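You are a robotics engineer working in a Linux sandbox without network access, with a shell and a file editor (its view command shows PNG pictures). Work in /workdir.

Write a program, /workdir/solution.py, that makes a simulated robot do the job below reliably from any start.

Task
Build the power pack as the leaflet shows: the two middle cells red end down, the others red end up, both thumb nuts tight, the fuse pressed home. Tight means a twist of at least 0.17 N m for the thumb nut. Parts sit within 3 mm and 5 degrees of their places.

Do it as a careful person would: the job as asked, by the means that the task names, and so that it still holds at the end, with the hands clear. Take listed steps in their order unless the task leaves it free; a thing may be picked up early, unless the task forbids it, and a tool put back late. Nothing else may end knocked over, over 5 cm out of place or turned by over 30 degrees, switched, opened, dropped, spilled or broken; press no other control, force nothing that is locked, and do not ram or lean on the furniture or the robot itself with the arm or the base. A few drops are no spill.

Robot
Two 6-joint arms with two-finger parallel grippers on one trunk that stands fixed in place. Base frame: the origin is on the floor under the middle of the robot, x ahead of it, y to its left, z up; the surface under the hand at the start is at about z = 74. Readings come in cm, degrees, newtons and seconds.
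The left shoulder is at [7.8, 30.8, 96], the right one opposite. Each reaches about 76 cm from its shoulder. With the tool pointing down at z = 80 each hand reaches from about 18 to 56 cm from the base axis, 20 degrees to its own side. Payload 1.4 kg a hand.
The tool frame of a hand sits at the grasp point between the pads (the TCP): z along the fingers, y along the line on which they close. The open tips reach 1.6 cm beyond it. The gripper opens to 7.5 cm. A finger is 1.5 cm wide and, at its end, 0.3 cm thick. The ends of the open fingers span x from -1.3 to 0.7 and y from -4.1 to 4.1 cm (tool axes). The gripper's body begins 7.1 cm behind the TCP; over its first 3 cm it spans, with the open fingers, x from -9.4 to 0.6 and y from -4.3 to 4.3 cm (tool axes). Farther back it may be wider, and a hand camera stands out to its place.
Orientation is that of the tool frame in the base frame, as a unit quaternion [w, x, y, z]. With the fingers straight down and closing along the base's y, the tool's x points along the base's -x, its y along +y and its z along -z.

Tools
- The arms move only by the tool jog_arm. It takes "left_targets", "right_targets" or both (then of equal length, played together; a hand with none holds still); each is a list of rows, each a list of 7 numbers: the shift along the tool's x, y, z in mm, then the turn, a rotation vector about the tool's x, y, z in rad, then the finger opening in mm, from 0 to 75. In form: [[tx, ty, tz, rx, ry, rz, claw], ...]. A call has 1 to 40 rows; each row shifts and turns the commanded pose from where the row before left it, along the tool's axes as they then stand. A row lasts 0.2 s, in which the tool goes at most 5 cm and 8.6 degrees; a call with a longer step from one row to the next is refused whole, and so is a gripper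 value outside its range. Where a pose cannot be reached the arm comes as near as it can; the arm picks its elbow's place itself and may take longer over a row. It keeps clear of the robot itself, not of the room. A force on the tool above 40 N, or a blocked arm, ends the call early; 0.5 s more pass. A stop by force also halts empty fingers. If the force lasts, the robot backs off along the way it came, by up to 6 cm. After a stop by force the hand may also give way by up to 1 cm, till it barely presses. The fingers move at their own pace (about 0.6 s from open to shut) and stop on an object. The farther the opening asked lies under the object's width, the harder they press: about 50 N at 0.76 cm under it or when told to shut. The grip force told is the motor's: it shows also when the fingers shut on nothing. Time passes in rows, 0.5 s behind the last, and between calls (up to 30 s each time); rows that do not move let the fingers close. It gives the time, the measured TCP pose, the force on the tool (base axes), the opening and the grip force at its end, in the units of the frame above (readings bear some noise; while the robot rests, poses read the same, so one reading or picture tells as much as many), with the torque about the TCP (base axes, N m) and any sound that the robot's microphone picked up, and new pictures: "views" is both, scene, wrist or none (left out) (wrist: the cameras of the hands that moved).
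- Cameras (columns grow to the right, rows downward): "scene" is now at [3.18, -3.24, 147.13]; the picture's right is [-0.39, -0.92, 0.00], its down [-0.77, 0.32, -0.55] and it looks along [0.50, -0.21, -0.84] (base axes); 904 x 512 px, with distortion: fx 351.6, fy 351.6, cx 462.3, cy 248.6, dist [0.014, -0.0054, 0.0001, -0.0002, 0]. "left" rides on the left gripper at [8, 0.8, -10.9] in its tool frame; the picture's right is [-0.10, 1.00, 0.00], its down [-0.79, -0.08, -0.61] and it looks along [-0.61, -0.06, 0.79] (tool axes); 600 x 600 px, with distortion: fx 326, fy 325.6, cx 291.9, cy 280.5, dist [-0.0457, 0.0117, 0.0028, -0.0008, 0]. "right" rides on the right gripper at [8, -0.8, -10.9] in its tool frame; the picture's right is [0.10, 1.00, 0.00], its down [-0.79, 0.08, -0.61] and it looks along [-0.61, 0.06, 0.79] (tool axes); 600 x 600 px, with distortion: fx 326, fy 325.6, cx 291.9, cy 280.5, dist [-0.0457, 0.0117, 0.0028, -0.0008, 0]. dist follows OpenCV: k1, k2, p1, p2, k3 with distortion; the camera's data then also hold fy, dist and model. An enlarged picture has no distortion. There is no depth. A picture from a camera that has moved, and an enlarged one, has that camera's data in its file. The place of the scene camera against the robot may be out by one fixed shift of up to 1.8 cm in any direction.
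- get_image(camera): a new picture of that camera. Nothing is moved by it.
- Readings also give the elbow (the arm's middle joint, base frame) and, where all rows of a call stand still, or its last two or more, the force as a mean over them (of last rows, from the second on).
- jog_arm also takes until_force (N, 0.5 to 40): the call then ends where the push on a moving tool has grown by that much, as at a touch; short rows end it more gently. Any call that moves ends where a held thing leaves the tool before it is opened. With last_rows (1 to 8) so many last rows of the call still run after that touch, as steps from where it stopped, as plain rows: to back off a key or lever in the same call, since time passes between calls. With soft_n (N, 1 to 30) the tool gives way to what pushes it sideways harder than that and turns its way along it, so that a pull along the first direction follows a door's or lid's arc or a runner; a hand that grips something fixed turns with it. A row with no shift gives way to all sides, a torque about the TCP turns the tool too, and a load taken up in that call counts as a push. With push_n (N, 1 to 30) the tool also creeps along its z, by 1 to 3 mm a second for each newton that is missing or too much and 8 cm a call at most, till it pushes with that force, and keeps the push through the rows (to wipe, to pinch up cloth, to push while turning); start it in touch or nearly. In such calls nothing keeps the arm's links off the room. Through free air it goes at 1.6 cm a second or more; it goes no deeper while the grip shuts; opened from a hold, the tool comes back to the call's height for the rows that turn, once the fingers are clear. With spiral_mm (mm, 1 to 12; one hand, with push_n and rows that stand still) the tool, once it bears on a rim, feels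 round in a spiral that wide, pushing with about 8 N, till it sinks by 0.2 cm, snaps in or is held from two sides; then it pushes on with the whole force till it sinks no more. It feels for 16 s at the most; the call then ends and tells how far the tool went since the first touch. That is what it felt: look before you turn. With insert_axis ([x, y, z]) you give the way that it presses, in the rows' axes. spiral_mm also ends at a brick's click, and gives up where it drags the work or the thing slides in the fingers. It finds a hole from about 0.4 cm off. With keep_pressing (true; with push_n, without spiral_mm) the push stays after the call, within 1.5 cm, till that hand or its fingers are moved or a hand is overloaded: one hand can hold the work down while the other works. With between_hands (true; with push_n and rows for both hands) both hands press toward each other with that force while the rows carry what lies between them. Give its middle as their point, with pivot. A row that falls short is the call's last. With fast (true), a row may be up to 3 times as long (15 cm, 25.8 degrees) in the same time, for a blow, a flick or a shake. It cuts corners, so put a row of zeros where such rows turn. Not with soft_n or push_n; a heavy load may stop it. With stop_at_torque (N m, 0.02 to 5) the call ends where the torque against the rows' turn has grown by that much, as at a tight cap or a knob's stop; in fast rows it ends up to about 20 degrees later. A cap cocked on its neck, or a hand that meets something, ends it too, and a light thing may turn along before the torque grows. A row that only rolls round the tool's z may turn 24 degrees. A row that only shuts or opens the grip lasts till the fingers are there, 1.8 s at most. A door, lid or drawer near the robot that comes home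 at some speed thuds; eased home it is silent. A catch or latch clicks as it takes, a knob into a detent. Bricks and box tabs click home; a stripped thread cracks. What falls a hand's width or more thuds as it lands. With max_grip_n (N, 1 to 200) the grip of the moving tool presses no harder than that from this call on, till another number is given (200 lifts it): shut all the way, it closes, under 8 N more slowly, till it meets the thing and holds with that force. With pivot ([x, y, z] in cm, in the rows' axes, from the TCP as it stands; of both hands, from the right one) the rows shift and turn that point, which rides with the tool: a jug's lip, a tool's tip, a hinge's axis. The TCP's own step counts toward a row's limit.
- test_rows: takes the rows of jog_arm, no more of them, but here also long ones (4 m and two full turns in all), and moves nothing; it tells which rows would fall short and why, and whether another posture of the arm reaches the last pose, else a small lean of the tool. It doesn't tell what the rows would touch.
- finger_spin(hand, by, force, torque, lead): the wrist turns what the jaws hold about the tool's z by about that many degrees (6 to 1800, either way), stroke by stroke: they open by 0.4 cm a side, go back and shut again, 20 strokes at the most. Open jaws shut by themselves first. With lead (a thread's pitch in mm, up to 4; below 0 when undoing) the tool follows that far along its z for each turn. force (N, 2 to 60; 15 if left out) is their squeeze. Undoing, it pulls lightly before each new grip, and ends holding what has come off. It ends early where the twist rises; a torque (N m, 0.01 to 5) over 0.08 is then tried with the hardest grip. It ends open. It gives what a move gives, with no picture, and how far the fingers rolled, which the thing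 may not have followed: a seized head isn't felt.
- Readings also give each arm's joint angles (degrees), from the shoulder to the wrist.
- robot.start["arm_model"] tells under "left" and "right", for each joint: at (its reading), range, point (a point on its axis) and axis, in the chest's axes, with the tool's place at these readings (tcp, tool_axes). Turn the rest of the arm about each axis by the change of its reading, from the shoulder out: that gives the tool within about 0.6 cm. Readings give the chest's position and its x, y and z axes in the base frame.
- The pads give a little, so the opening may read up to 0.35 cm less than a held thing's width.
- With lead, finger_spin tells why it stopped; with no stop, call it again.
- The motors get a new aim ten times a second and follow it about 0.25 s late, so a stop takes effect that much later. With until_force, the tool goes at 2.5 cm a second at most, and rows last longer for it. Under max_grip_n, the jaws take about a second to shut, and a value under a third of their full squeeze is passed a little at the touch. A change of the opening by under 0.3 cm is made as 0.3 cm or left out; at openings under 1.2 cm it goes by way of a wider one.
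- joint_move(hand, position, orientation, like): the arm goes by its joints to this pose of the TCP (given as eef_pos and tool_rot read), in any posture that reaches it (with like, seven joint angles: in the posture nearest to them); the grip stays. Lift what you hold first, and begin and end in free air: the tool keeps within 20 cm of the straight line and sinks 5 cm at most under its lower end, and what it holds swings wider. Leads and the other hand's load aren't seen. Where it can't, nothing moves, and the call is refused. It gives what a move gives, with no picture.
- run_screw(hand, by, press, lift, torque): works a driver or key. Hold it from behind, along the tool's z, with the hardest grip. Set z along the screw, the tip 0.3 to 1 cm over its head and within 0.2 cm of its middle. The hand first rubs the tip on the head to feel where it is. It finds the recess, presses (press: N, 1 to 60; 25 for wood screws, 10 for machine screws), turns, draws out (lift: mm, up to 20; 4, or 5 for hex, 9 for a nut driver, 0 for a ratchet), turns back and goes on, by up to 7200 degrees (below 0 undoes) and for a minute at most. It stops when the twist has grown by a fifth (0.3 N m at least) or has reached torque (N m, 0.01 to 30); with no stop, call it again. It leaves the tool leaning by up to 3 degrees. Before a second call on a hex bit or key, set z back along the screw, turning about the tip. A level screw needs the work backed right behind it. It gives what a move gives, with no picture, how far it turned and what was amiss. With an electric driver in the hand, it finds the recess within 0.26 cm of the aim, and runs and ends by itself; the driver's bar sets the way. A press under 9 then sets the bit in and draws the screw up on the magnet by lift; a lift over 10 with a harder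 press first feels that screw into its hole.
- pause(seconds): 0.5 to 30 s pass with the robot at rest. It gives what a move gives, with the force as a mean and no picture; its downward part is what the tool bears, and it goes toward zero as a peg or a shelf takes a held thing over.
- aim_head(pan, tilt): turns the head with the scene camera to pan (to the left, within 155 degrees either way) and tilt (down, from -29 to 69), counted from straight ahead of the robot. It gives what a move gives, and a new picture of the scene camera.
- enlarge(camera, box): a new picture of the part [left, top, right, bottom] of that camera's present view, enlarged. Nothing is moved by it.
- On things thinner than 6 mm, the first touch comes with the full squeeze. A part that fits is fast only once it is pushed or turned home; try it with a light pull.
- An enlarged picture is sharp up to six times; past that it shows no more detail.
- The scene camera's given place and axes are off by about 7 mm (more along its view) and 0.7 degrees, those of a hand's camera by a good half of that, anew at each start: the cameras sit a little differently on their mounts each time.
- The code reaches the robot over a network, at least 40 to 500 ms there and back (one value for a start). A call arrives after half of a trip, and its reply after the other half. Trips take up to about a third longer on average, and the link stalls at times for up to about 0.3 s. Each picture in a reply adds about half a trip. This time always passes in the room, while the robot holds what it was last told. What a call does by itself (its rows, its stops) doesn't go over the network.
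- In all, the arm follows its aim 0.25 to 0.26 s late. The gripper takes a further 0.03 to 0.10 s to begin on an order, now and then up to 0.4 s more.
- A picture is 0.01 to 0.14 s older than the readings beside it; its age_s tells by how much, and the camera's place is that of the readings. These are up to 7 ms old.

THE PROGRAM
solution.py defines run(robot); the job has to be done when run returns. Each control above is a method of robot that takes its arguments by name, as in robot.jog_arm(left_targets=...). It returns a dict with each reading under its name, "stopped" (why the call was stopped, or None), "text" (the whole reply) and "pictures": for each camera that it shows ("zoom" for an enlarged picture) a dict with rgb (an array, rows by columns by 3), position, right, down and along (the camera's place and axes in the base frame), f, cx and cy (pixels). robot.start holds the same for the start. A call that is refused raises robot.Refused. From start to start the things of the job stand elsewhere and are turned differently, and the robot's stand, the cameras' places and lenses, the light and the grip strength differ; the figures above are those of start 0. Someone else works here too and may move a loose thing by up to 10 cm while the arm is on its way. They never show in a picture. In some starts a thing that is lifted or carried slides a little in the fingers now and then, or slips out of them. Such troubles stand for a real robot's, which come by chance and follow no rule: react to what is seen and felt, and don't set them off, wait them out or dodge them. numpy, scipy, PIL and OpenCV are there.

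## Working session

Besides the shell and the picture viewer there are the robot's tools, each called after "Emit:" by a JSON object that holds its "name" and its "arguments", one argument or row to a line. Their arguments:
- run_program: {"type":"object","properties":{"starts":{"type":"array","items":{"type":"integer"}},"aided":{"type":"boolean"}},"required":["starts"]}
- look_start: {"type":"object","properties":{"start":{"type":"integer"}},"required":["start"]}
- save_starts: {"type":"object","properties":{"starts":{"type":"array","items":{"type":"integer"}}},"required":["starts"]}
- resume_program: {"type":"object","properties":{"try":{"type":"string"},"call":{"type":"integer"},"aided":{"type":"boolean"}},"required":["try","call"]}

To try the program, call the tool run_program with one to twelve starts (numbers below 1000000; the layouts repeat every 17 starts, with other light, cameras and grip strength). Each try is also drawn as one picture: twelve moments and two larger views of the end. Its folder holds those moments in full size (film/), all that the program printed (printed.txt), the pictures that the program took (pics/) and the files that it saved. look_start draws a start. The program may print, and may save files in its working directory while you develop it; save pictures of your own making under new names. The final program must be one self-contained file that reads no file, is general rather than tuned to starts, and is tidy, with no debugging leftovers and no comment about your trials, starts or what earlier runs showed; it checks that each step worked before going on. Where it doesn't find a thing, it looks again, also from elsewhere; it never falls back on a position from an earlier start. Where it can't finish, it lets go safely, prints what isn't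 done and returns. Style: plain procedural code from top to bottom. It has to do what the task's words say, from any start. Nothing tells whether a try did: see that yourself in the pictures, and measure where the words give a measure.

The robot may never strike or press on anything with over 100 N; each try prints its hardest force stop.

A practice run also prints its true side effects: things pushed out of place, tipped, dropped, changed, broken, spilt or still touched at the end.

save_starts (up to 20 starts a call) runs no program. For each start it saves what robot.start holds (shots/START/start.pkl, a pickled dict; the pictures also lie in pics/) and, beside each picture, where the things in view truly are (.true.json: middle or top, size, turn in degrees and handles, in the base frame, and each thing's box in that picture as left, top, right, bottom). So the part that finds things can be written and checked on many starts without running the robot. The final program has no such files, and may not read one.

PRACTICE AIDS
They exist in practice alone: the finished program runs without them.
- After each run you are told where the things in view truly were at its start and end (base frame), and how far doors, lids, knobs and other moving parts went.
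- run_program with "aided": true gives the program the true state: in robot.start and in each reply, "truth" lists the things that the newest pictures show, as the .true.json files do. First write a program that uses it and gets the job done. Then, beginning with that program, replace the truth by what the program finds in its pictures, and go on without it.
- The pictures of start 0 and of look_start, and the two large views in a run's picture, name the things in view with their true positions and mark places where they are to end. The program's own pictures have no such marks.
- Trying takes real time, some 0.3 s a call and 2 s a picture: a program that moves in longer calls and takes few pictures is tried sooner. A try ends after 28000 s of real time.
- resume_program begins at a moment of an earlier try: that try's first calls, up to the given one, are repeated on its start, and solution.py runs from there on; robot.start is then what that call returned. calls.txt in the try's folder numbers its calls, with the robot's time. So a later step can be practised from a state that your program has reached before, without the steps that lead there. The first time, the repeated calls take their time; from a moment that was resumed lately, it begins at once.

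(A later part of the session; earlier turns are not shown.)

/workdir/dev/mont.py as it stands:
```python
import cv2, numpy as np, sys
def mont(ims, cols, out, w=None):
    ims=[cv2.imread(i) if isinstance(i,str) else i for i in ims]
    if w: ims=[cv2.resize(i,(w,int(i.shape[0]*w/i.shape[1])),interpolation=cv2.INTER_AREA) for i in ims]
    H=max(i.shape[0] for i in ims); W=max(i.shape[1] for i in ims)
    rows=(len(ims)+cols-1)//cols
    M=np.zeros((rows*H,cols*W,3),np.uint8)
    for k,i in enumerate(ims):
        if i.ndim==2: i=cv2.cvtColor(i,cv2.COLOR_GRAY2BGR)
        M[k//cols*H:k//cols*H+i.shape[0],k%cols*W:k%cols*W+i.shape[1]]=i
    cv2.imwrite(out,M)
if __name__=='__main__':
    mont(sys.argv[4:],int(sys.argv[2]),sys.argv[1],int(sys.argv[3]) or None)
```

Emit:
{"name": "run_program", "arguments": {
  "starts": [3997,3998,3999,4000,4001,4002,4003,4004,4005,4006,4007,4008]
}}

```text
start 3997: the program ran to its end; ended at 1271 s after 541 calls; force stops 0; side effects: none; picture: runs/060_start3997/film.png
truly, at the start (base frame, cm): pack base middle [44.8, -0.3, 78.9], turned 173.0 degrees; cell middle [40.3, 25.5, 77.2], turned -93.0 degrees; cell middle [46.0, 16.1, 77.6], turned -92.0 degrees; cell middle [45.8, 11.5, 77.6], turned -92.0 degrees; cell middle [40.8, 20.9, 77.6], turned -92.0 degrees; cell middle [40.6, 16.3, 77.6], turned -92.0 degrees; cell middle [25.6, -7.3, 77.2], turned 10.0 degrees; spacer frame middle [31.8, 15.4, 74.4], turned -80.0 degrees; wide contact cap middle [52.6, -19.4, 74.6], turned 66.0 degrees; narrow contact cap middle [30.1, -13.8, 74.6], turned -133.0 degrees; protection board middle [39.7, -24.0, 76.0], turned -176.0 degrees; thumb nut middle [29.0, -24.2, 74.7], turned -175.0 degrees; thumb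 nut middle [28.9, 3.9, 74.7], turned -148.0 degrees; fuse middle [23.8, -16.0, 74.4], turned 172.0 degrees; board rest middle [40.4, -18.1, 75.0], turned -86.0 degrees; cell holder middle [43.3, 16.2, 74.8], turned -92.0 degrees
truly, at the end (base frame, cm): pack base middle [32.8, -0.5, 78.9], turned 124.0 degrees; cell middle [34.2, 0.4, 78.5], turned -16.0 degrees; cell middle [35.7, -1.7, 78.5], turned -14.0 degrees; cell middle [32.9, -3.7, 78.5], turned -7.0 degrees; cell middle [30.0, 0.8, 78.5], turned 143.0 degrees; cell middle [32.7, 2.7, 78.5], turned -49.0 degrees; cell middle [31.4, -1.5, 78.5], turned 176.0 degrees; spacer frame middle [32.8, -0.5, 80.6], turned -56.0 degrees; wide contact cap middle [33.6, -1.6, 81.7], turned -56.0 degrees; narrow contact cap middle [31.4, 1.8, 81.7], turned 124.0 degrees; protection board middle [32.9, -0.5, 82.4], turned 124.0 degrees; thumb nut middle [36.0, -5.1, 83.3], turned -173.0 degrees; thumb nut middle [29.7, 4.1, 83.3], turned -155.0 degrees; fuse middle [32.9, -0.5, 84.3], turned 124.0 degrees; blue plug middle [28.1, 41.5, 74.6], turned -90.0 degrees; white plug middle [27.9, 37.0, 74.6], turned -90.0 degrees
The pack is built.

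start 3998: the program ran to its end; ended at 1447 s after 520 calls; force stops 0; side effects: none; picture: runs/060_start3998/film.png
truly, at the start (base frame, cm): pack base middle [44.0, -2.5, 78.9], turned -5.0 degrees; cell middle [54.5, 18.2, 77.2], turned 142.0 degrees; cell middle [42.7, 13.7, 77.6], turned -66.0 degrees; cell middle [44.6, 9.5, 77.6], turned -66.0 degrees; cell middle [35.9, 15.7, 77.6], turned -66.0 degrees; cell middle [37.8, 11.5, 77.6], turned -66.0 degrees; cell middle [26.3, -17.1, 77.2], turned 178.0 degrees; spacer frame middle [27.0, 12.4, 74.4], turned -101.0 degrees; wide contact cap middle [33.1, -35.3, 74.6], turned 83.0 degrees; narrow contact cap middle [29.8, -21.2, 74.6], turned 84.0 degrees; protection board middle [48.3, -26.8, 75.8], turned 157.0 degrees; thumb nut middle [29.2, -9.3, 74.7], turned -67.0 degrees; thumb nut middle [24.2, -28.0, 74.7], turned -51.0 degrees; fuse middle [43.0, -16.3, 74.4], turned -83.0 degrees; blue plug middle [28.1, 36.5, 74.6], turned -90.0 degrees; white plug middle [27.9, 32.0, 74.6], turned -90.0 degrees
truly, at the end (base frame, cm): pack base middle [39.3, -4.5, 78.9], turned -60.0 degrees; cell middle [39.2, -7.6, 78.5], turned 66.0 degrees; cell middle [36.4, -3.0, 78.5], turned -118.0 degrees; cell middle [39.4, -1.3, 78.5], turned -147.0 degrees; cell middle [37.8, -5.3, 78.5], turned -91.0 degrees; cell middle [40.8, -3.7, 78.5], turned 150.0 degrees; cell middle [42.1, -6.0, 78.5], turned 96.0 degrees; spacer frame middle [39.3, -4.5, 80.6], turned -60.0 degrees; wide contact cap middle [38.6, -3.4, 81.7], turned -61.0 degrees; narrow contact cap middle [40.6, -6.8, 81.7], turned -60.0 degrees; protection board middle [39.3, -4.6, 82.4], turned -61.0 degrees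; thumb nut middle [42.1, -9.3, 83.3], turned 33.0 degrees; thumb nut middle [36.5, 0.4, 83.3], turned 129.0 degrees; fuse middle [39.3, -4.6, 84.3], turned 119.0 degrees; blue plug middle [28.1, 36.5, 74.6], turned -90.0 degrees; white plug middle [27.9, 32.0, 74.6], turned -90.0 degrees
Trouble: the fingers did not shut on the nut
The pack is built.

start 3999: the program ran to its end; ended at 1014 s after 490 calls; force stops 0; side effects: none; picture: runs/060_start3999/film.png
truly, at the start (base frame, cm): pack base middle [54.2, -0.5, 78.9], turned 159.0 degrees; cell middle [59.2, 24.6, 77.2], turned 85.0 degrees; cell middle [55.2, 14.8, 77.6], turned -90.0 degrees; cell middle [55.2, 10.2, 77.6], turned -90.0 degrees; cell middle [49.8, 19.4, 77.6], turned -90.0 degrees; cell middle [49.8, 14.8, 77.6], turned -90.0 degrees; cell middle [34.2, -8.1, 77.2], turned -114.0 degrees; spacer frame middle [38.2, 17.4, 74.4], turned -108.0 degrees; wide contact cap middle [52.3, -39.9, 74.6], turned 2.0 degrees; narrow contact cap middle [34.3, -15.1, 74.6], turned -119.0 degrees; protection board middle [55.0, -17.2, 76.2], turned 160.0 degrees; thumb nut middle [38.6, 5.9, 74.7], turned -76.0 degrees; thumb nut middle [41.4, -5.9, 74.7], turned -128.0 degrees; fuse middle [41.1, -30.6, 74.4], turned -139.0 degrees; blue plug middle [38.1, 41.5, 74.6], turned -90.0 degrees; white plug middle [37.9, 37.0, 74.6], turned -90.0 degrees
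truly, at the end (base frame, cm): pack base middle [44.6, -8.8, 78.9], turned 95.0 degrees; cell middle [42.6, -6.2, 78.5], turned -158.0 degrees; cell middle [42.9, -8.9, 78.5], turned 27.0 degrees; cell middle [46.3, -8.6, 78.5], turned -36.0 degrees; cell middle [43.1, -11.6, 78.5], turned -177.0 degrees; spacer frame middle [44.6, -8.8, 80.6], turned -85.0 degrees; wide contact cap middle [44.7, -10.1, 81.7], turned 96.0 degrees; narrow contact cap middle [44.3, -6.1, 81.7], turned -85.0 degrees; protection board middle [44.6, -8.7, 82.4], turned 95.0 degrees; thumb nut middle [44.1, -3.2, 83.9], turned 79.0 degrees; thumb nut middle [45.1, -14.3, 83.3], turned 111.0 degrees; fuse middle [41.1, -30.6, 74.4], turned -139.0 degrees; blue plug middle [38.1, 41.5, 74.6], turned -90.0 degrees; white plug middle [37.9, 37.0, 74.6], turned -90.0 degrees; purple plug middle [38.1, 32.5, 74.5], turned -90.0 degrees; pink plug middle [38.1, 28.0, 74.5], turned -90.0 degrees
Trouble: no hand has room to turn the nut
Trouble: no hand has room to turn the nut
Trouble: no hand has room to turn the nut
Trouble: no hand has room to turn the nut
Trouble: no hand has room to turn the nut
Trouble: no hand has room to turn the nut
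Trouble: no hand has room to turn the nut
Not done: tighten the thumb nut 2, fit the fuse

start 4000: the program ran to its end; ended at 1417 s after 611 calls; force stops 0; side effects: none; picture: runs/060_start4000/film.png
truly, at the start (base frame, cm): pack base middle [59.9, -2.5, 78.9], turned -84.0 degrees; cell middle [64.8, 15.1, 77.2], turned -48.0 degrees; cell middle [60.2, 14.7, 77.2], turned -79.0 degrees; cell middle [54.9, 12.1, 77.6], turned -90.0 degrees; cell middle [40.7, 24.1, 77.2], turned 64.0 degrees; cell middle [49.5, 16.7, 77.6], turned -90.0 degrees; cell middle [34.2, 7.6, 77.2], turned 117.0 degrees; spacer frame middle [34.4, 18.6, 74.4], turned 93.0 degrees; wide contact cap middle [40.8, -28.7, 74.6], turned -71.0 degrees; narrow contact cap middle [54.2, -36.0, 74.6], turned 173.0 degrees; protection board middle [41.7, 9.5, 75.4], turned 76.0 degrees; thumb nut middle [43.4, -10.7, 74.7], turned -44.0 degrees; thumb nut middle [41.1, -15.8, 74.7], turned -126.0 degrees; fuse middle [34.0, -13.0, 74.4], turned -175.0 degrees; blue plug middle [38.1, 41.5, 74.6], turned -90.0 degrees; white plug middle [37.9, 37.0, 74.6], turned -90.0 degrees
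truly, at the end (base frame, cm): pack base middle [40.4, -4.8, 78.9], turned -75.0 degrees; cell middle [39.5, -7.9, 78.5], turned -101.0 degrees; cell middle [38.1, -2.6, 78.5], turned -137.0 degrees; cell middle [42.1, -4.3, 78.5], turned 140.0 degrees; cell middle [41.3, -1.8, 78.5], turned -159.0 degrees; cell middle [38.8, -5.2, 78.5], turned 95.0 degrees; spacer frame middle [40.4, -4.8, 80.6], turned 106.0 degrees; wide contact cap middle [40.1, -3.4, 81.7], turned 105.0 degrees; narrow contact cap middle [41.2, -7.4, 81.7], turned -75.0 degrees; protection board middle [40.4, -4.9, 82.4], turned -75.0 degrees; thumb nut middle [41.9, -10.2, 83.3], turned -125.0 degrees; thumb nut middle [38.9, 0.6, 83.3], turned -156.0 degrees; fuse middle [40.4, -4.9, 84.3], turned 104.0 degrees; blue plug middle [38.1, 41.5, 74.6], turned -90.0 degrees; white plug middle [37.9, 37.0, 74.6], turned -90.0 degrees; purple plug middle [38.2, 32.5, 74.5], turned -90.0 degrees
Trouble: the cell is not where it was
The pack is built.

start 4001: the program ran to its end; ended at 1496 s after 630 calls; force stops 0; side effects: none; picture: runs/060_start4001/film.png
truly, at the start (base frame, cm): pack base middle [50.5, -1.5, 78.9], turned -90.0 degrees; cell middle [59.9, 24.3, 77.2], turned 49.0 degrees; cell middle [54.9, 16.7, 77.6], turned -90.0 degrees; cell middle [59.3, -2.8, 77.2], turned 88.0 degrees; cell middle [47.3, 24.8, 77.2], turned -94.0 degrees; cell middle [49.5, 16.7, 77.6], turned -90.0 degrees; cell middle [34.6, -8.1, 77.2], turned -60.0 degrees; spacer frame middle [37.7, 16.3, 74.4], turned -115.0 degrees; wide contact cap middle [61.3, -9.6, 74.6], turned 108.0 degrees; narrow contact cap middle [35.8, -21.8, 74.6], turned 117.0 degrees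; protection board middle [51.5, -19.0, 76.2], turned -97.0 degrees; thumb nut middle [35.7, 1.8, 74.7], turned 167.0 degrees; thumb nut middle [40.4, 1.4, 74.7], turned -76.0 degrees; fuse middle [42.7, -21.9, 74.4], turned -153.0 degrees; pink plug middle [38.1, 28.0, 74.5], turned -90.0 degrees; cell holder middle [52.2, 16.7, 74.8], turned -90.0 degrees
truly, at the end (base frame, cm): pack base middle [38.6, -4.3, 78.9], turned -127.0 degrees; cell middle [38.3, -7.5, 78.5], turned -86.0 degrees; cell middle [38.9, -1.2, 78.5], turned 165.0 degrees; cell middle [35.6, -5.5, 78.5], turned 139.0 degrees; cell middle [39.9, -5.4, 78.5], turned 22.0 degrees; cell middle [37.3, -3.3, 78.5], turned 90.0 degrees; cell middle [41.5, -3.2, 78.5], turned 31.0 degrees; spacer frame middle [38.6, -4.4, 80.6], turned -128.0 degrees; wide contact cap middle [39.4, -3.3, 81.7], turned 52.0 degrees; narrow contact cap middle [36.9, -6.5, 81.7], turned -128.0 degrees; protection board middle [38.6, -4.4, 82.4], turned -128.0 degrees; thumb nut middle [42.0, 0.1, 83.3], turned -170.0 degrees; thumb nut middle [35.2, -8.8, 83.3], turned 30.0 degrees; fuse middle [38.6, -4.4, 84.3], turned -127.0 degrees; blue plug middle [38.1, 41.5, 74.6], turned -90.0 degrees; white plug middle [37.9, 37.0, 74.6], turned -90.0 degrees
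Trouble: the nut is not where it was
The pack is built.

start 4002: the program ran to its end; ended at 1470 s after 628 calls; force stops 0; side effects: none; picture: runs/060_start4002/film.png
truly, at the start (base frame, cm): pack base middle [49.7, -0.4, 78.9], turned -82.0 degrees; cell middle [62.8, 22.2, 77.2], turned -151.0 degrees; cell middle [56.6, 17.2, 77.6], turned -86.0 degrees; cell middle [60.2, 6.7, 77.2], turned -150.0 degrees; cell middle [50.9, 21.4, 77.6], turned -86.0 degrees; cell middle [51.2, 16.8, 77.6], turned -86.0 degrees; cell middle [40.1, 0.2, 77.2], turned -159.0 degrees; spacer frame middle [41.0, 17.1, 74.4], turned -87.0 degrees; wide contact cap middle [39.7, -23.7, 74.6], turned -51.0 degrees; narrow contact cap middle [33.8, 10.0, 74.6], turned -9.0 degrees; protection board middle [58.7, -32.3, 75.4], turned -124.0 degrees; thumb nut middle [35.8, -10.3, 74.7], turned 106.0 degrees; thumb nut middle [36.6, -4.4, 74.7], turned -88.0 degrees; fuse middle [39.3, -15.6, 74.4], turned -76.0 degrees; pink plug middle [38.1, 28.0, 74.5], turned -90.0 degrees; purple plug middle [38.1, 32.5, 74.5], turned -90.0 degrees
truly, at the end (base frame, cm): pack base middle [41.2, -9.2, 78.9], turned -130.0 degrees; cell middle [40.8, -12.4, 78.5], turned 59.0 degrees; cell middle [41.7, -6.0, 78.5], turned 151.0 degrees; cell middle [38.3, -10.2, 78.5], turned 102.0 degrees; cell middle [40.0, -8.1, 78.5], turned -84.0 degrees; cell middle [44.3, -8.2, 78.5], turned -129.0 degrees; cell middle [42.6, -10.3, 78.5], turned -146.0 degrees; spacer frame middle [41.2, -9.2, 80.6], turned -130.0 degrees; wide contact cap middle [42.1, -8.2, 81.7], turned 50.0 degrees; narrow contact cap middle [39.5, -11.3, 81.7], turned 49.0 degrees;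 protection board middle [41.2, -9.2, 82.4], turned -130.0 degrees; thumb nut middle [44.8, -4.9, 83.3], turned 128.0 degrees; thumb nut middle [37.6, -13.5, 83.3], turned -53.0 degrees; fuse middle [41.2, -9.2, 84.3], turned 50.0 degrees; blue plug middle [38.1, 41.5, 74.6], turned -90.0 degrees; white plug middle [37.9, 37.0, 74.6], turned -90.0 degrees
Trouble: the board is not where it was
Trouble: the fingers did not shut on the fuse
The pack is built.

start 4003: the program ran to its end; ended at 1415 s after 623 calls; force stops 0; side effects: none; picture: runs/060_start4003/film.png
truly, at the start (base frame, cm): pack base middle [45.5, -1.5, 78.9], turned -90.0 degrees; cell middle [60.0, 15.3, 77.2], turned 19.0 degrees; cell middle [49.9, 16.7, 77.6], turned -90.0 degrees; cell middle [59.7, 7.4, 77.2], turned 151.0 degrees; cell middle [45.0, 26.3, 77.2], turned 175.0 degrees; cell middle [44.5, 16.7, 77.6], turned -90.0 degrees; cell middle [35.8, 0.7, 77.2], turned 41.0 degrees; spacer frame middle [34.3, 22.3, 74.4], turned 178.0 degrees; wide contact cap middle [56.1, -14.3, 74.6], turned -17.0 degrees; narrow contact cap middle [35.9, -24.1, 74.6], turned 45.0 degrees; protection board middle [55.3, -31.1, 75.4], turned -88.0 degrees; thumb nut middle [31.6, -13.9, 74.7], turned 46.0 degrees; thumb nut middle [32.9, -7.8, 74.7], turned 83.0 degrees; fuse middle [36.5, -34.6, 74.4], turned 116.0 degrees; blue plug middle [33.1, 41.5, 74.6], turned -90.0 degrees; white plug middle [32.9, 37.0, 74.6], turned -90.0 degrees
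truly, at the end (base frame, cm): pack base middle [35.7, -0.6, 78.9], turned -91.0 degrees; cell middle [37.4, -3.3, 78.5], turned -27.0 degrees; cell middle [37.5, 2.0, 78.5], turned 167.0 degrees; cell middle [34.0, -3.3, 78.5], turned 93.0 degrees; cell middle [34.0, -0.5, 78.5], turned 83.0 degrees; cell middle [34.1, 2.2, 78.5], turned -170.0 degrees; spacer frame middle [35.7, -0.6, 80.6], turned 89.0 degrees; wide contact cap middle [35.7, 0.8, 81.7], turned 88.0 degrees; narrow contact cap middle [35.8, -3.3, 81.7], turned 89.0 degrees; protection board middle [35.8, -0.5, 82.4], turned -91.0 degrees; thumb nut middle [35.8, 5.0, 83.3], turned -127.0 degrees; thumb nut middle [35.7, -6.2, 83.3], turned 142.0 degrees; fuse middle [35.8, -0.6, 84.3], turned 89.0 degrees; blue plug middle [33.1, 41.5, 74.6], turned -90.0 degrees; white plug middle [32.9, 37.0, 74.6], turned -90.0 degrees; purple plug middle [33.2, 32.5, 74.5], turned -90.0 degrees
Trouble: the board is not where it was
The pack is built.

start 4004: the program ran to its end; ended at 1523 s after 597 calls; force stops 0; side effects: none; picture: runs/060_start4004/film.png
truly, at the start (base frame, cm): pack base middle [36.7, -3.4, 78.9], turned -87.0 degrees; cell middle [38.5, 26.1, 77.2], turned 122.0 degrees; cell middle [44.0, 13.4, 77.6], turned -102.0 degrees; cell middle [43.1, 8.9, 77.6], turned -102.0 degrees; cell middle [39.7, 19.0, 77.6], turned -102.0 degrees; cell middle [38.7, 14.5, 77.6], turned -102.0 degrees; cell middle [25.5, -0.2, 77.2], turned 32.0 degrees; spacer frame middle [23.7, 17.6, 74.4], turned -92.0 degrees; wide contact cap middle [47.0, -7.0, 74.6], turned 167.0 degrees; narrow contact cap middle [29.0, -15.9, 74.6], turned 83.0 degrees; protection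 board middle [35.0, -40.3, 75.4], turned -60.0 degrees; thumb nut middle [20.6, 3.2, 74.7], turned -110.0 degrees; thumb nut middle [30.3, -27.0, 74.7], turned 180.0 degrees; fuse middle [47.7, -25.0, 74.4], turned -97.0 degrees; board rest middle [37.2, -22.2, 75.0], turned -90.0 degrees; cell holder middle [41.4, 13.9, 74.8], turned -102.0 degrees
truly, at the end (base frame, cm): pack base middle [36.6, -3.6, 78.9], turned -90.0 degrees; cell middle [38.3, -3.7, 78.5], turned -173.0 degrees; cell middle [34.9, -6.3, 78.5], turned -179.0 degrees; cell middle [34.9, -0.9, 78.5], turned 156.0 degrees; cell middle [34.9, -3.6, 78.5], turned -35.0 degrees; cell middle [38.3, -6.4, 78.5], turned -163.0 degrees; cell middle [38.3, -1.0, 78.5], turned 173.0 degrees; spacer frame middle [36.6, -3.7, 80.6], turned -90.0 degrees; wide contact cap middle [36.6, -2.4, 81.7], turned -91.0 degrees; narrow contact cap middle [36.6, -6.4, 81.7], turned 89.0 degrees; protection board middle [36.6, -3.7, 82.4], turned -90.0 degrees; thumb nut middle [36.6, -9.2, 83.3], turned 143.0 degrees; thumb nut middle [36.6, 2.0, 83.3], turned -104.0 degrees; fuse middle [36.7, -3.7, 84.3], turned 89.0 degrees; blue plug middle [23.1, 41.5, 74.6], turned -90.0 degrees; white plug middle [22.9, 37.0, 74.6], turned -90.0 degrees
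Trouble: the right hand was stopped: stopped in row 23 (right hand): the arm was blocked (arm near the robot's body); the commanded pose is now the measured one
Trouble: the nut is not where it was
The pack is built.

start 4005: the program ran to its end; ended at 1367 s after 592 calls; force stops 0; side effects: none; picture: runs/060_start4005/film.png
truly, at the start (base frame, cm): pack base middle [56.0, 1.4, 78.9], turned 165.0 degrees; cell middle [64.7, 24.5, 77.2], turned -93.0 degrees; cell middle [53.6, 16.0, 77.6], turned -90.0 degrees; cell middle [53.6, 11.4, 77.6], turned -90.0 degrees; cell middle [40.7, 22.5, 77.2], turned 8.0 degrees; cell middle [48.2, 16.0, 77.6], turned -90.0 degrees; cell middle [43.5, -9.7, 77.2], turned 118.0 degrees; spacer frame middle [37.6, 12.7, 74.4], turned -105.0 degrees; wide contact cap middle [39.1, -16.8, 74.6], turned 149.0 degrees; narrow contact cap middle [42.2, -26.6, 74.6], turned -54.0 degrees; protection board middle [62.3, -18.2, 75.4], turned -89.0 degrees; thumb nut middle [42.3, -2.7, 74.7], turned -41.0 degrees; thumb nut middle [37.1, -0.8, 74.7], turned 178.0 degrees; fuse middle [34.0, -24.7, 74.4], turned -119.0 degrees; blue plug middle [38.1, 41.5, 74.6], turned -90.0 degrees; white plug middle [37.9, 37.0, 74.6], turned -90.0 degrees
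truly, at the end (base frame, cm): pack base middle [40.8, -14.0, 78.9], turned -160.0 degrees; cell middle [37.6, -13.3, 78.5], turned -166.0 degrees; cell middle [42.8, -11.5, 78.5], turned -133.0 degrees; cell middle [43.9, -14.7, 78.5], turned 129.0 degrees; cell middle [41.4, -15.7, 78.5], turned -76.0 degrees; cell middle [38.8, -16.6, 78.5], turned 43.0 degrees; cell middle [40.2, -12.4, 78.5], turned -160.0 degrees; spacer frame middle [40.8, -14.0, 80.6], turned -160.0 degrees; wide contact cap middle [42.1, -13.6, 81.7], turned -161.0 degrees; narrow contact cap middle [38.3, -14.9, 81.7], turned 20.0 degrees; protection board middle [40.8, -14.0, 82.4], turned -160.0 degrees; thumb nut middle [46.1, -12.1, 83.3], turned 157.0 degrees; thumb nut middle [35.5, -15.9, 83.3], turned 26.0 degrees; fuse middle [40.8, -14.0, 84.3], turned 20.0 degrees; blue plug middle [38.1, 41.5, 74.6], turned -90.0 degrees; white plug middle [37.9, 37.0, 74.6], turned -90.0 degrees
The pack is built.

start 4006: the program ran to its end; ended at 1456 s after 606 calls; force stops 0; side effects: none; picture: runs/060_start4006/film.png
truly, at the start (base frame, cm): pack base middle [55.7, 0.2, 78.9], turned -167.0 degrees; cell middle [64.0, 22.7, 77.2], turned -36.0 degrees; cell middle [57.3, 16.5, 77.6], turned -98.0 degrees; cell middle [56.6, 12.0, 77.6], turned -98.0 degrees; cell middle [52.6, 21.8, 77.6], turned -98.0 degrees; cell middle [51.9, 17.3, 77.6], turned -98.0 degrees; cell middle [37.3, -0.4, 77.2], turned 151.0 degrees; spacer frame middle [40.7, 14.6, 74.4], turned -93.0 degrees; wide contact cap middle [44.6, -20.4, 74.6], turned 151.0 degrees; narrow contact cap middle [61.6, -13.4, 74.6], turned 8.0 degrees; protection board middle [43.7,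 -32.9, 75.4], turned -72.0 degrees; thumb nut middle [33.7, -24.3, 74.7], turned 82.0 degrees; thumb nut middle [38.2, -6.4, 74.7], turned -63.0 degrees; fuse middle [48.3, -16.4, 74.4], turned 114.0 degrees; blue plug middle [38.1, 41.5, 74.6], turned -90.0 degrees; white plug middle [37.9, 37.0, 74.6], turned -90.0 degrees
truly, at the end (base frame, cm): pack base middle [37.8, -12.3, 78.9], turned -128.0 degrees; cell middle [34.8, -13.3, 78.5], turned -130.0 degrees; cell middle [37.5, -15.4, 78.5], turned -34.0 degrees; cell middle [40.8, -11.1, 78.5], turned 177.0 degrees; cell middle [36.5, -11.2, 78.5], turned -55.0 degrees; cell middle [38.2, -9.1, 78.5], turned -140.0 degrees; spacer frame middle [37.8, -12.3, 80.6], turned -128.0 degrees; wide contact cap middle [38.7, -11.2, 81.7], turned 52.0 degrees; narrow contact cap middle [36.2, -14.4, 81.7], turned 52.0 degrees; protection board middle [37.8, -12.3, 82.4], turned -128.0 degrees; thumb nut middle [41.3, -7.8, 83.3], turned 163.0 degrees; thumb nut middle [34.4, -16.7, 83.3], turned -60.0 degrees; fuse middle [37.8, -12.2, 84.3], turned -128.0 degrees; blue plug middle [38.1, 41.5, 74.6], turned -90.0 degrees; white plug middle [37.9, 37.0, 74.6], turned -90.0 degrees; purple plug middle [38.2, 32.5, 74.5], turned -90.0 degrees
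The pack is built.

start 4007: the program ran to its end; ended at 1375 s after 548 calls; force stops 0; side effects: none; picture: runs/060_start4007/film.png
truly, at the start (base frame, cm): pack base middle [46.6, -2.9, 78.9], turned -95.0 degrees; cell middle [59.2, 20.4, 77.2], turned -17.0 degrees; cell middle [50.8, 16.9, 77.6], turned -60.0 degrees; cell middle [58.1, 2.8, 77.2], turned -175.0 degrees; cell middle [43.8, 18.3, 77.6], turned -60.0 degrees; cell middle [46.1, 14.3, 77.6], turned -60.0 degrees; cell middle [35.0, 3.2, 77.2], turned -18.0 degrees; spacer frame middle [33.0, 17.9, 74.4], turned -99.0 degrees; wide contact cap middle [36.8, -23.0, 74.6], turned -159.0 degrees; narrow contact cap middle [57.3, -2.8, 74.6], turned 3.0 degrees; protection board middle [50.8, -23.0, 75.9], turned 164.0 degrees; thumb nut middle [30.7, -12.0, 74.7], turned 113.0 degrees; thumb nut middle [35.8, -13.3, 74.7], turned 83.0 degrees; fuse middle [39.6, -35.6, 74.4], turned -25.0 degrees; blue plug middle [33.1, 41.5, 74.6], turned -90.0 degrees; white plug middle [32.9, 37.0, 74.6], turned -90.0 degrees
truly, at the end (base frame, cm): pack base middle [34.7, -0.5, 78.9], turned -146.0 degrees; cell middle [33.5, -3.4, 78.5], turned -161.0 degrees; cell middle [36.0, 2.4, 78.5], turned 157.0 degrees; cell middle [31.6, -0.6, 78.5], turned 67.0 degrees; cell middle [33.8, 0.9, 78.5], turned -120.0 degrees; cell middle [35.7, -1.9, 78.5], turned -168.0 degrees; cell middle [37.9, -0.4, 78.5], turned -70.0 degrees; spacer frame middle [34.7, -0.5, 80.6], turned -146.0 degrees; wide contact cap middle [35.8, 0.2, 81.7], turned -146.0 degrees; narrow contact cap middle [32.5, -2.0, 81.7], turned 33.0 degrees; protection board middle [34.7, -0.5, 82.4], turned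 -146.0 degrees; thumb nut middle [39.3, 2.7, 83.3], turned -141.0 degrees; thumb nut middle [30.1, -3.6, 83.3], turned 138.0 degrees; fuse middle [34.6, -0.6, 84.3], turned 34.0 degrees; blue plug middle [33.1, 41.5, 74.6], turned -90.0 degrees; white plug middle [32.9, 37.0, 74.6], turned -90.0 degrees
The pack is built.

start 4008: the program ran to its end; ended at 1675 s after 688 calls; force stops 0; side effects: none; picture: runs/060_start4008/film.png
truly, at the start (base frame, cm): pack base middle [49.9, -5.7, 78.9], turned -135.0 degrees; cell middle [57.5, 10.1, 77.2], turned -85.0 degrees; cell middle [49.3, 12.3, 77.6], turned -94.0 degrees; cell middle [49.0, 7.7, 77.6], turned -94.0 degrees; cell middle [44.3, 17.3, 77.6], turned -94.0 degrees; cell middle [43.9, 12.7, 77.6], turned -94.0 degrees; cell middle [29.2, -7.6, 77.2], turned 85.0 degrees; spacer frame middle [31.3, 9.0, 74.4], turned -100.0 degrees; wide contact cap middle [31.2, -38.9, 74.6], turned -83.0 degrees; narrow contact cap middle [63.3, -36.0, 74.6], turned 62.0 degrees; protection board middle [35.8, -23.8, 75.4], turned -116.0 degrees; thumb nut middle [35.5, -2.7, 74.7], turned -9.0 degrees; thumb nut middle [37.7, -11.8, 74.7], turned 175.0 degrees; fuse middle [54.1, -18.3, 74.4], turned 7.0 degrees; blue plug middle [33.1, 36.5, 74.6], turned -90.0 degrees; white plug middle [32.9, 32.0, 74.6], turned -90.0 degrees
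truly, at the end (base frame, cm): pack base middle [38.4, -6.8, 78.9], turned -125.0 degrees; cell middle [35.5, -8.1, 78.5], turned 165.0 degrees; cell middle [38.2, -9.9, 78.5], turned -117.0 degrees; cell middle [38.5, -3.6, 78.5], turned 142.0 degrees; cell middle [36.9, -5.8, 78.5], turned -65.0 degrees; cell middle [39.8, -7.7, 78.5], turned 4.0 degrees; spacer frame middle [38.4, -6.8, 80.6], turned -125.0 degrees; wide contact cap middle [39.1, -5.7, 81.7], turned 55.0 degrees; narrow contact cap middle [36.9, -9.0, 81.7], turned 55.0 degrees; protection board middle [38.4, -6.8, 82.4], turned -125.0 degrees; thumb nut middle [35.2, -11.4, 83.3], turned -91.0 degrees; thumb nut middle [41.5, -2.2, 83.3], turned 14.0 degrees; fuse middle [38.4, -6.8, 84.3], turned 55.0 degrees; blue plug middle [33.1, 36.5, 74.6], turned -90.0 degrees; white plug middle [32.9, 32.0, 74.6], turned -90.0 degrees; purple plug middle [33.2, 27.5, 74.5], turned -90.0 degrees
Trouble: something has slipped out of the right hand
Trouble: the fingers do not get round the narrow cap
Trouble: the fingers did not shut on the fuse
The pack is built.
```

```bash
cd /workdir/runs/060_start3999; ls | head; ls pics | wc -l; head -c 1500 calls.txt; echo; grep -n "blocked" ../060_start4004/calls.txt | cut -c1-400
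```

```text
calls.txt
film
film.png
pics
printed.txt
solution.py
290
1 3.6 s jog_arm
2 5.8 s jog_arm
3 7.0 s aim_head
4 7.2 s enlarge
5 7.3 s enlarge
6 7.5 s enlarge
7 7.7 s enlarge
8 14.8 s jog_arm
9 14.8 s enlarge
10 19.5 s jog_arm
11 19.6 s enlarge
12 23.9 s jog_arm
13 23.9 s enlarge
14 29.5 s jog_arm
15 29.6 s enlarge
16 34.0 s jog_arm
17 34.1 s enlarge
18 40.0 s jog_arm
19 45.9 s jog_arm
20 45.9 s enlarge
21 50.6 s jog_arm
22 50.7 s enlarge
23 55.8 s jog_arm
24 55.9 s enlarge
25 60.5 s jog_arm
26 60.6 s enlarge
27 65.6 s jog_arm
28 65.7 s enlarge
29 72.0 s jog_arm
30 101.1 s jog_arm
31 101.2 s enlarge
32 103.8 s jog_arm
33 105.0 s jog_arm
34 107.2 s jog_arm
35 107.2 s enlarge
36 110.5 s jog_arm
37 110.5 s enlarge
38 113.1 s jog_arm
39 114.3 s jog_arm
40 116.7 s jog_arm
41 128.4 s jog_arm
42 128.5 s enlarge
43 130.4 s jog_arm
44 132.8 s jog_arm
45 134.0 s jog_arm
46 136.2 s jog_arm
47 136.3 s enlarge
48 140.1 s jog_arm
49 140.9 s joint_move
50 141.0 s enlarge
51 143.4 s jog_arm
52 144.7 s jog_arm
53 147.1 s jog_arm
54 156.4 s jog_arm
55 157.2 s joint_move
56 157.3 s enlarge
57 160.1 s jog_arm
58 161.3 s jog_arm
59 163.5 s jog_arm
60 163.6 s enlarge
61 168.5 s jog_arm
62 168.6 s enlarge
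63 171.1 s jog_arm
64 172.3 s jog_arm
65 174.7 s jog_arm
66 182.2 s jog_arm
67 183.0 s joint_move
68 188.0 s jog_arm
69 188.1 s enlarge
70 190.1 s jog_arm
71 193.3 s jog_arm
72 195.3 s jog_arm
73 197.5 s jog_arm
74 198.7 s jog_arm
75 203.7 s jog_arm
76 204.9 s jog_arm
77 208.0 s jog_arm
78 208.1 s enlarge
79 215.4 s joint_move
80 222.9 s jog_arm
81 222.9 s e
```

View /workdir/runs/060_start3999/film.png

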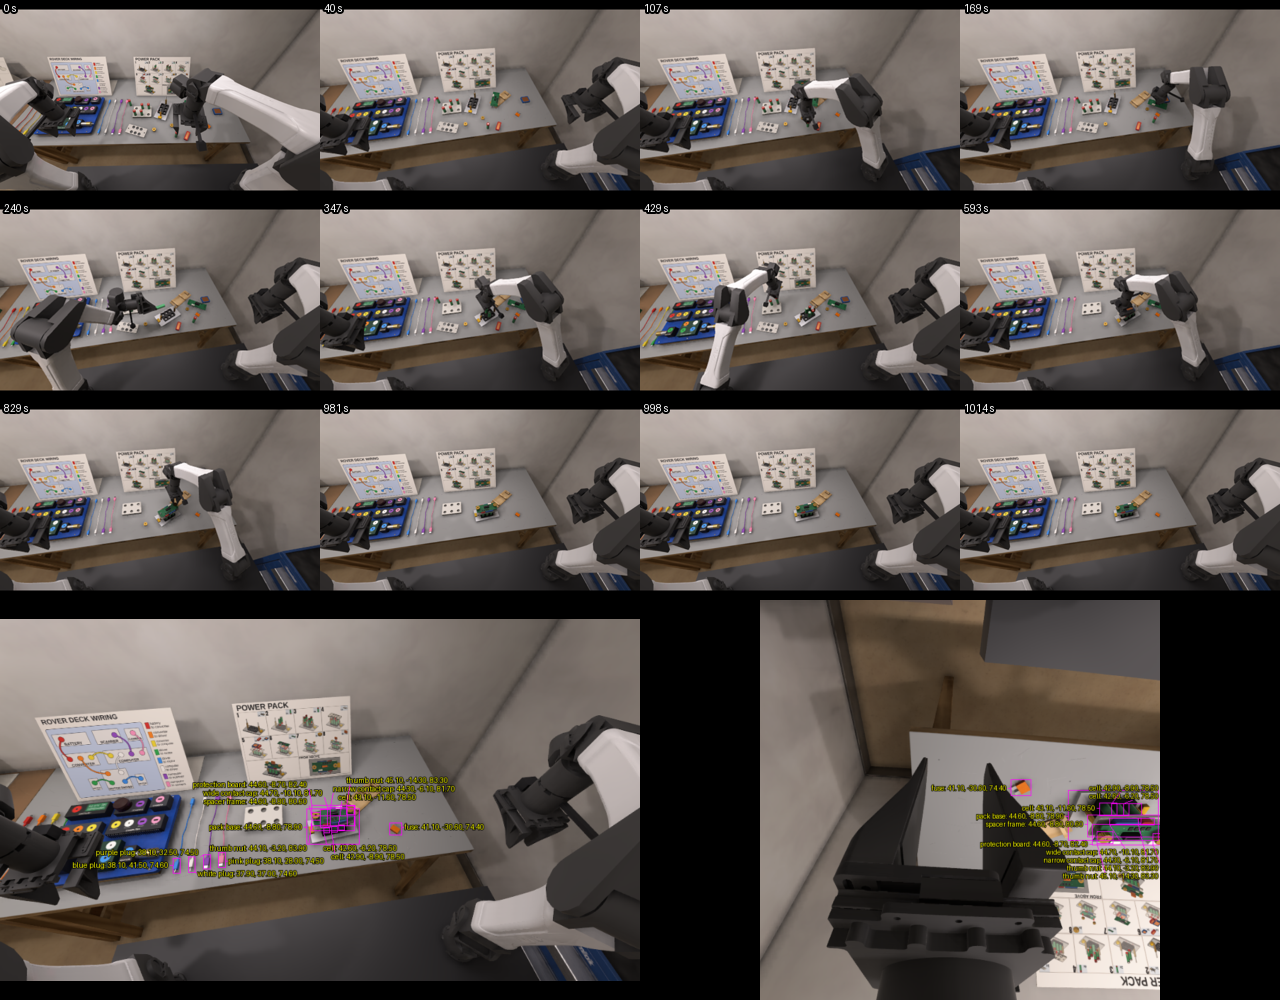

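```bash
cd /workdir/runs/060_start3999; sed -n '350,450p' calls.txt | awk '{printf "%s:%s:%s ", $1,$2,substr($4,1,3)}'; echo; ls pics | tail -130 | grep png | tr '\n' ' '; ls film; cd /workdir/dev; cat exp/full.py; cat show.py
```

```text
350:775.3:jog 351:775.4:enl 352:777.4:jog 353:785.8:jog 354:787.2:jog 355:792.6:jog 356:792.7:enl 357:794.7:jog 358:800.9:jog 359:803.8:jog 360:806.5:jog 361:808.8:jog 362:810.1:jog 363:815.4:jog 364:815.5:enl 365:817.4:jog 366:820.3:jog 367:823.1:jog 368:825.9:jog 369:828.7:jog 370:831.5:jog 371:834.3:jog 372:837.1:jog 373:839.3:jog 374:840.7:jog 375:846.0:jog 376:846.0:enl 377:848.0:jog 378:850.9:jog 379:853.7:jog 380:856.5:jog 381:859.3:jog 382:862.1:jog 383:865.0:jog 384:867.8:jog 385:870.0:jog 386:871.4:jog 387:876.6:jog 388:876.7:enl 389:878.7:jog 390:881.5:jog 391:884.3:jog 392:887.1:jog 393:889.9:jog 394:892.7:jog 395:895.5:jog 396:897.5:jog 397:899.6:jog 398:901.6:jog 399:904.6:jog 400:906.6:jog 401:908.6:jog 402:910.6:jog 403:912.6:jog 404:914.6:jog 405:916.2:jog 406:921.4:jog 407:921.5:enl 408:925.3:jog 409:929.2:jog 410:930.0:joi 411:930.1:enl 412:932.2:jog 413:934.6:jog 414:935.8:jog 415:938.0:jog 416:938.1:enl 417:946.7:jog 418:946.8:enl 419:949.0:jog 420:952.0:jog 421:952.1:enl 422:955.4:jog 423:955.4:enl 424:958.7:jog 425:958.8:enl 426:961.7:jog 427:963.7:jog 428:964.9:jog 429:967.4:jog 430:967.5:enl 431:969.2:jog 432:972.2:jog 433:973.0:jog 434:973.8:joi 435:978.6:jog 436:979.4:joi 437:980.5:aim 438:980.7:enl 439:980.9:enl 440:981.0:enl 441:981.2:enl 442:982.8:jog 443:983.6:jog 444:984.4:joi 445:985.2:joi 446:986.3:aim 447:986.4:enl 448:986.6:enl 449:986.9:enl 450:987.0:enl 
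309_zoom.png 311_zoom.png 317_zoom.png 320_zoom.png 325_zoom.png 328_zoom.png 331_zoom.png 334_zoom.png 336_zoom.png 338_zoom.png 345_zoom.png 347_zoom.png 351_zoom.png 354_zoom.png 357_zoom.png 359_zoom.png 364_zoom.png 366_zoom.png 373_zoom.png 378_zoom.png 384_zoom.png 389_zoom.png 394_zoom.png 400_zoom.png 408_zoom.png 421_zoom.png 434_zoom.png 453_zoom.png 458_zoom.png 463_zoom.png 465_zoom.png 468_zoom.png 470_zoom.png 472_zoom.png 477_zoom.png 485_scene.png 486_zoom.png 487_zoom.png 488_zoom.png 489_zoom.png 494_scene.png 495_zoom.png 496_zoom.png 497_zoom.png 498_zoom.png 503_scene.png 504_zoom.png 505_zoom.png 506_zoom.png 507_zoom.png 512_scene.png 513_zoom.png 514_zoom.png 515_zoom.png 516_zoom.png 521_scene.png 522_zoom.png 523_zoom.png 524_zoom.png 525_zoom.png 530_scene.png 531_zoom.png 532_zoom.png 533_zoom.png 534_zoom.png 00_0s.png
01_40s.png
02_107s.png
03_169s.png
04_240s.png
05_347s.png
06_429s.png
07_593s.png
08_829s.png
09_981s.png
10_998s.png
11_1014s.png
FROM=['/workdir/runs/058_start3000/t115.pkl',]
_persist=persist; _open=open_bench; _run=run; _solve=solve_offsets; _find=find_missing
def solve_offsets(arms,sightings,base):
    r=_solve(arms,sightings,base); log('  calib',len(sightings),'rms %.2f'%r[1],r[0][:3,3]); return r
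def find_missing(bench,picture,kinds):
    n=len(bench['things']); _find(bench,picture,kinds)
    log('  found',[(t['kind'],middle_of(t).round(1).tolist()) for t in bench['things'][n:]],'missing',missing(bench,COUNTS))
    shot(picture,[(shape_of(t),t['pose'],[]) for t in bench['things'] if np.linalg.norm(t['pose'][:3,3]-picture['frame'][:3,3])>15 and (inv(picture['frame'])@t['pose'])[2,3]>10],'find')
def open_bench(robot,arms,gaze):
    if FROM:
        b=load(robot,min(FROM,key=lambda f:sum(abs(a['q']-a['offset']-inverse(a['hand'],read_pose(robot.start,a['hand']))).sum()+abs(a['width']-robot.start[a['hand']+'_grip_width']) for a in pickle.load(open(f,'rb'))[0]['arms']))); DBG['skip']=b.get('done',0); DBG['bench']=b
        for a in b['arms']: a['lens']=dict(a['lens'],rgb=np.zeros((600,600,0)))
        if b.get('trouble'): DBG['retry']=True
        b.setdefault('last_seen',{}); b.setdefault('gaze',GAZES[0])
        return b
    b=DBG['bench']=_open(robot,arms,gaze); b['done']=0; save(b,'s0'); return b
def persist(bench,action,*d):
    if DBG.get('skip'): DBG['skip']-=1; return True
    if DBG.pop('retry',0): bench['trouble']=False; clear_hands(bench); survey(bench); holder(bench) or hunt(bench,missing(bench,PARTS),False)
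    log('==',action.__name__,d and d[0]['name']); ok=_persist(bench,action,*d)
    if ok: bench['done']+=1; save(bench,'s%d'%bench['done'])
    return ok
def dump(bench):
    bench['trouble']=True; save(bench,'t%d'%DBG['calls']); bench['trouble']=False; pickle.dump(DBG.get('tracks'),open('tracks%d.pkl'%DBG['calls'],'wb'))
def run(robot):
    try: _run(Spy(robot))
    except (Exception,SystemExit):
        import traceback; log(traceback.format_exc()); _print(traceback.format_exc()[-500:])
        if DBG.get('bench'): dump(DBG['bench'])
_make_arm=make_arm
def make_arm(robot,hand): return None if FROM else _make_arm(robot,hand)
import sys,glob,cv2
sys.path.insert(0,'/workdir/dev')
from mont import mont
run=sorted(glob.glob('/workdir/runs/*%s*'%sys.argv[1]))[-1]
fs=[]
for a in sys.argv[2:]:
    if a.isdigit(): fs+=glob.glob(run+'/d%03d_*.jpg'%int(a))
    elif '-' in a and a.replace('-','').isdigit(): 
        x,y=map(int,a.split('-')); fs+=[f for k in range(x,y+1) for f in glob.glob(run+'/d%03d_*.jpg'%k)]
    else: fs+=sorted(glob.glob(run+'/'+a))
print([f.split('/')[-1] for f in fs])
n=len(fs); cols=1 if n==1 else 2 if n<=4 else 3 if n<=9 else 4
mont([cv2.imread(f) for f in fs],cols,'/workdir/dev/a.png',{1:800,2:560,3:430,4:350}[cols])
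```

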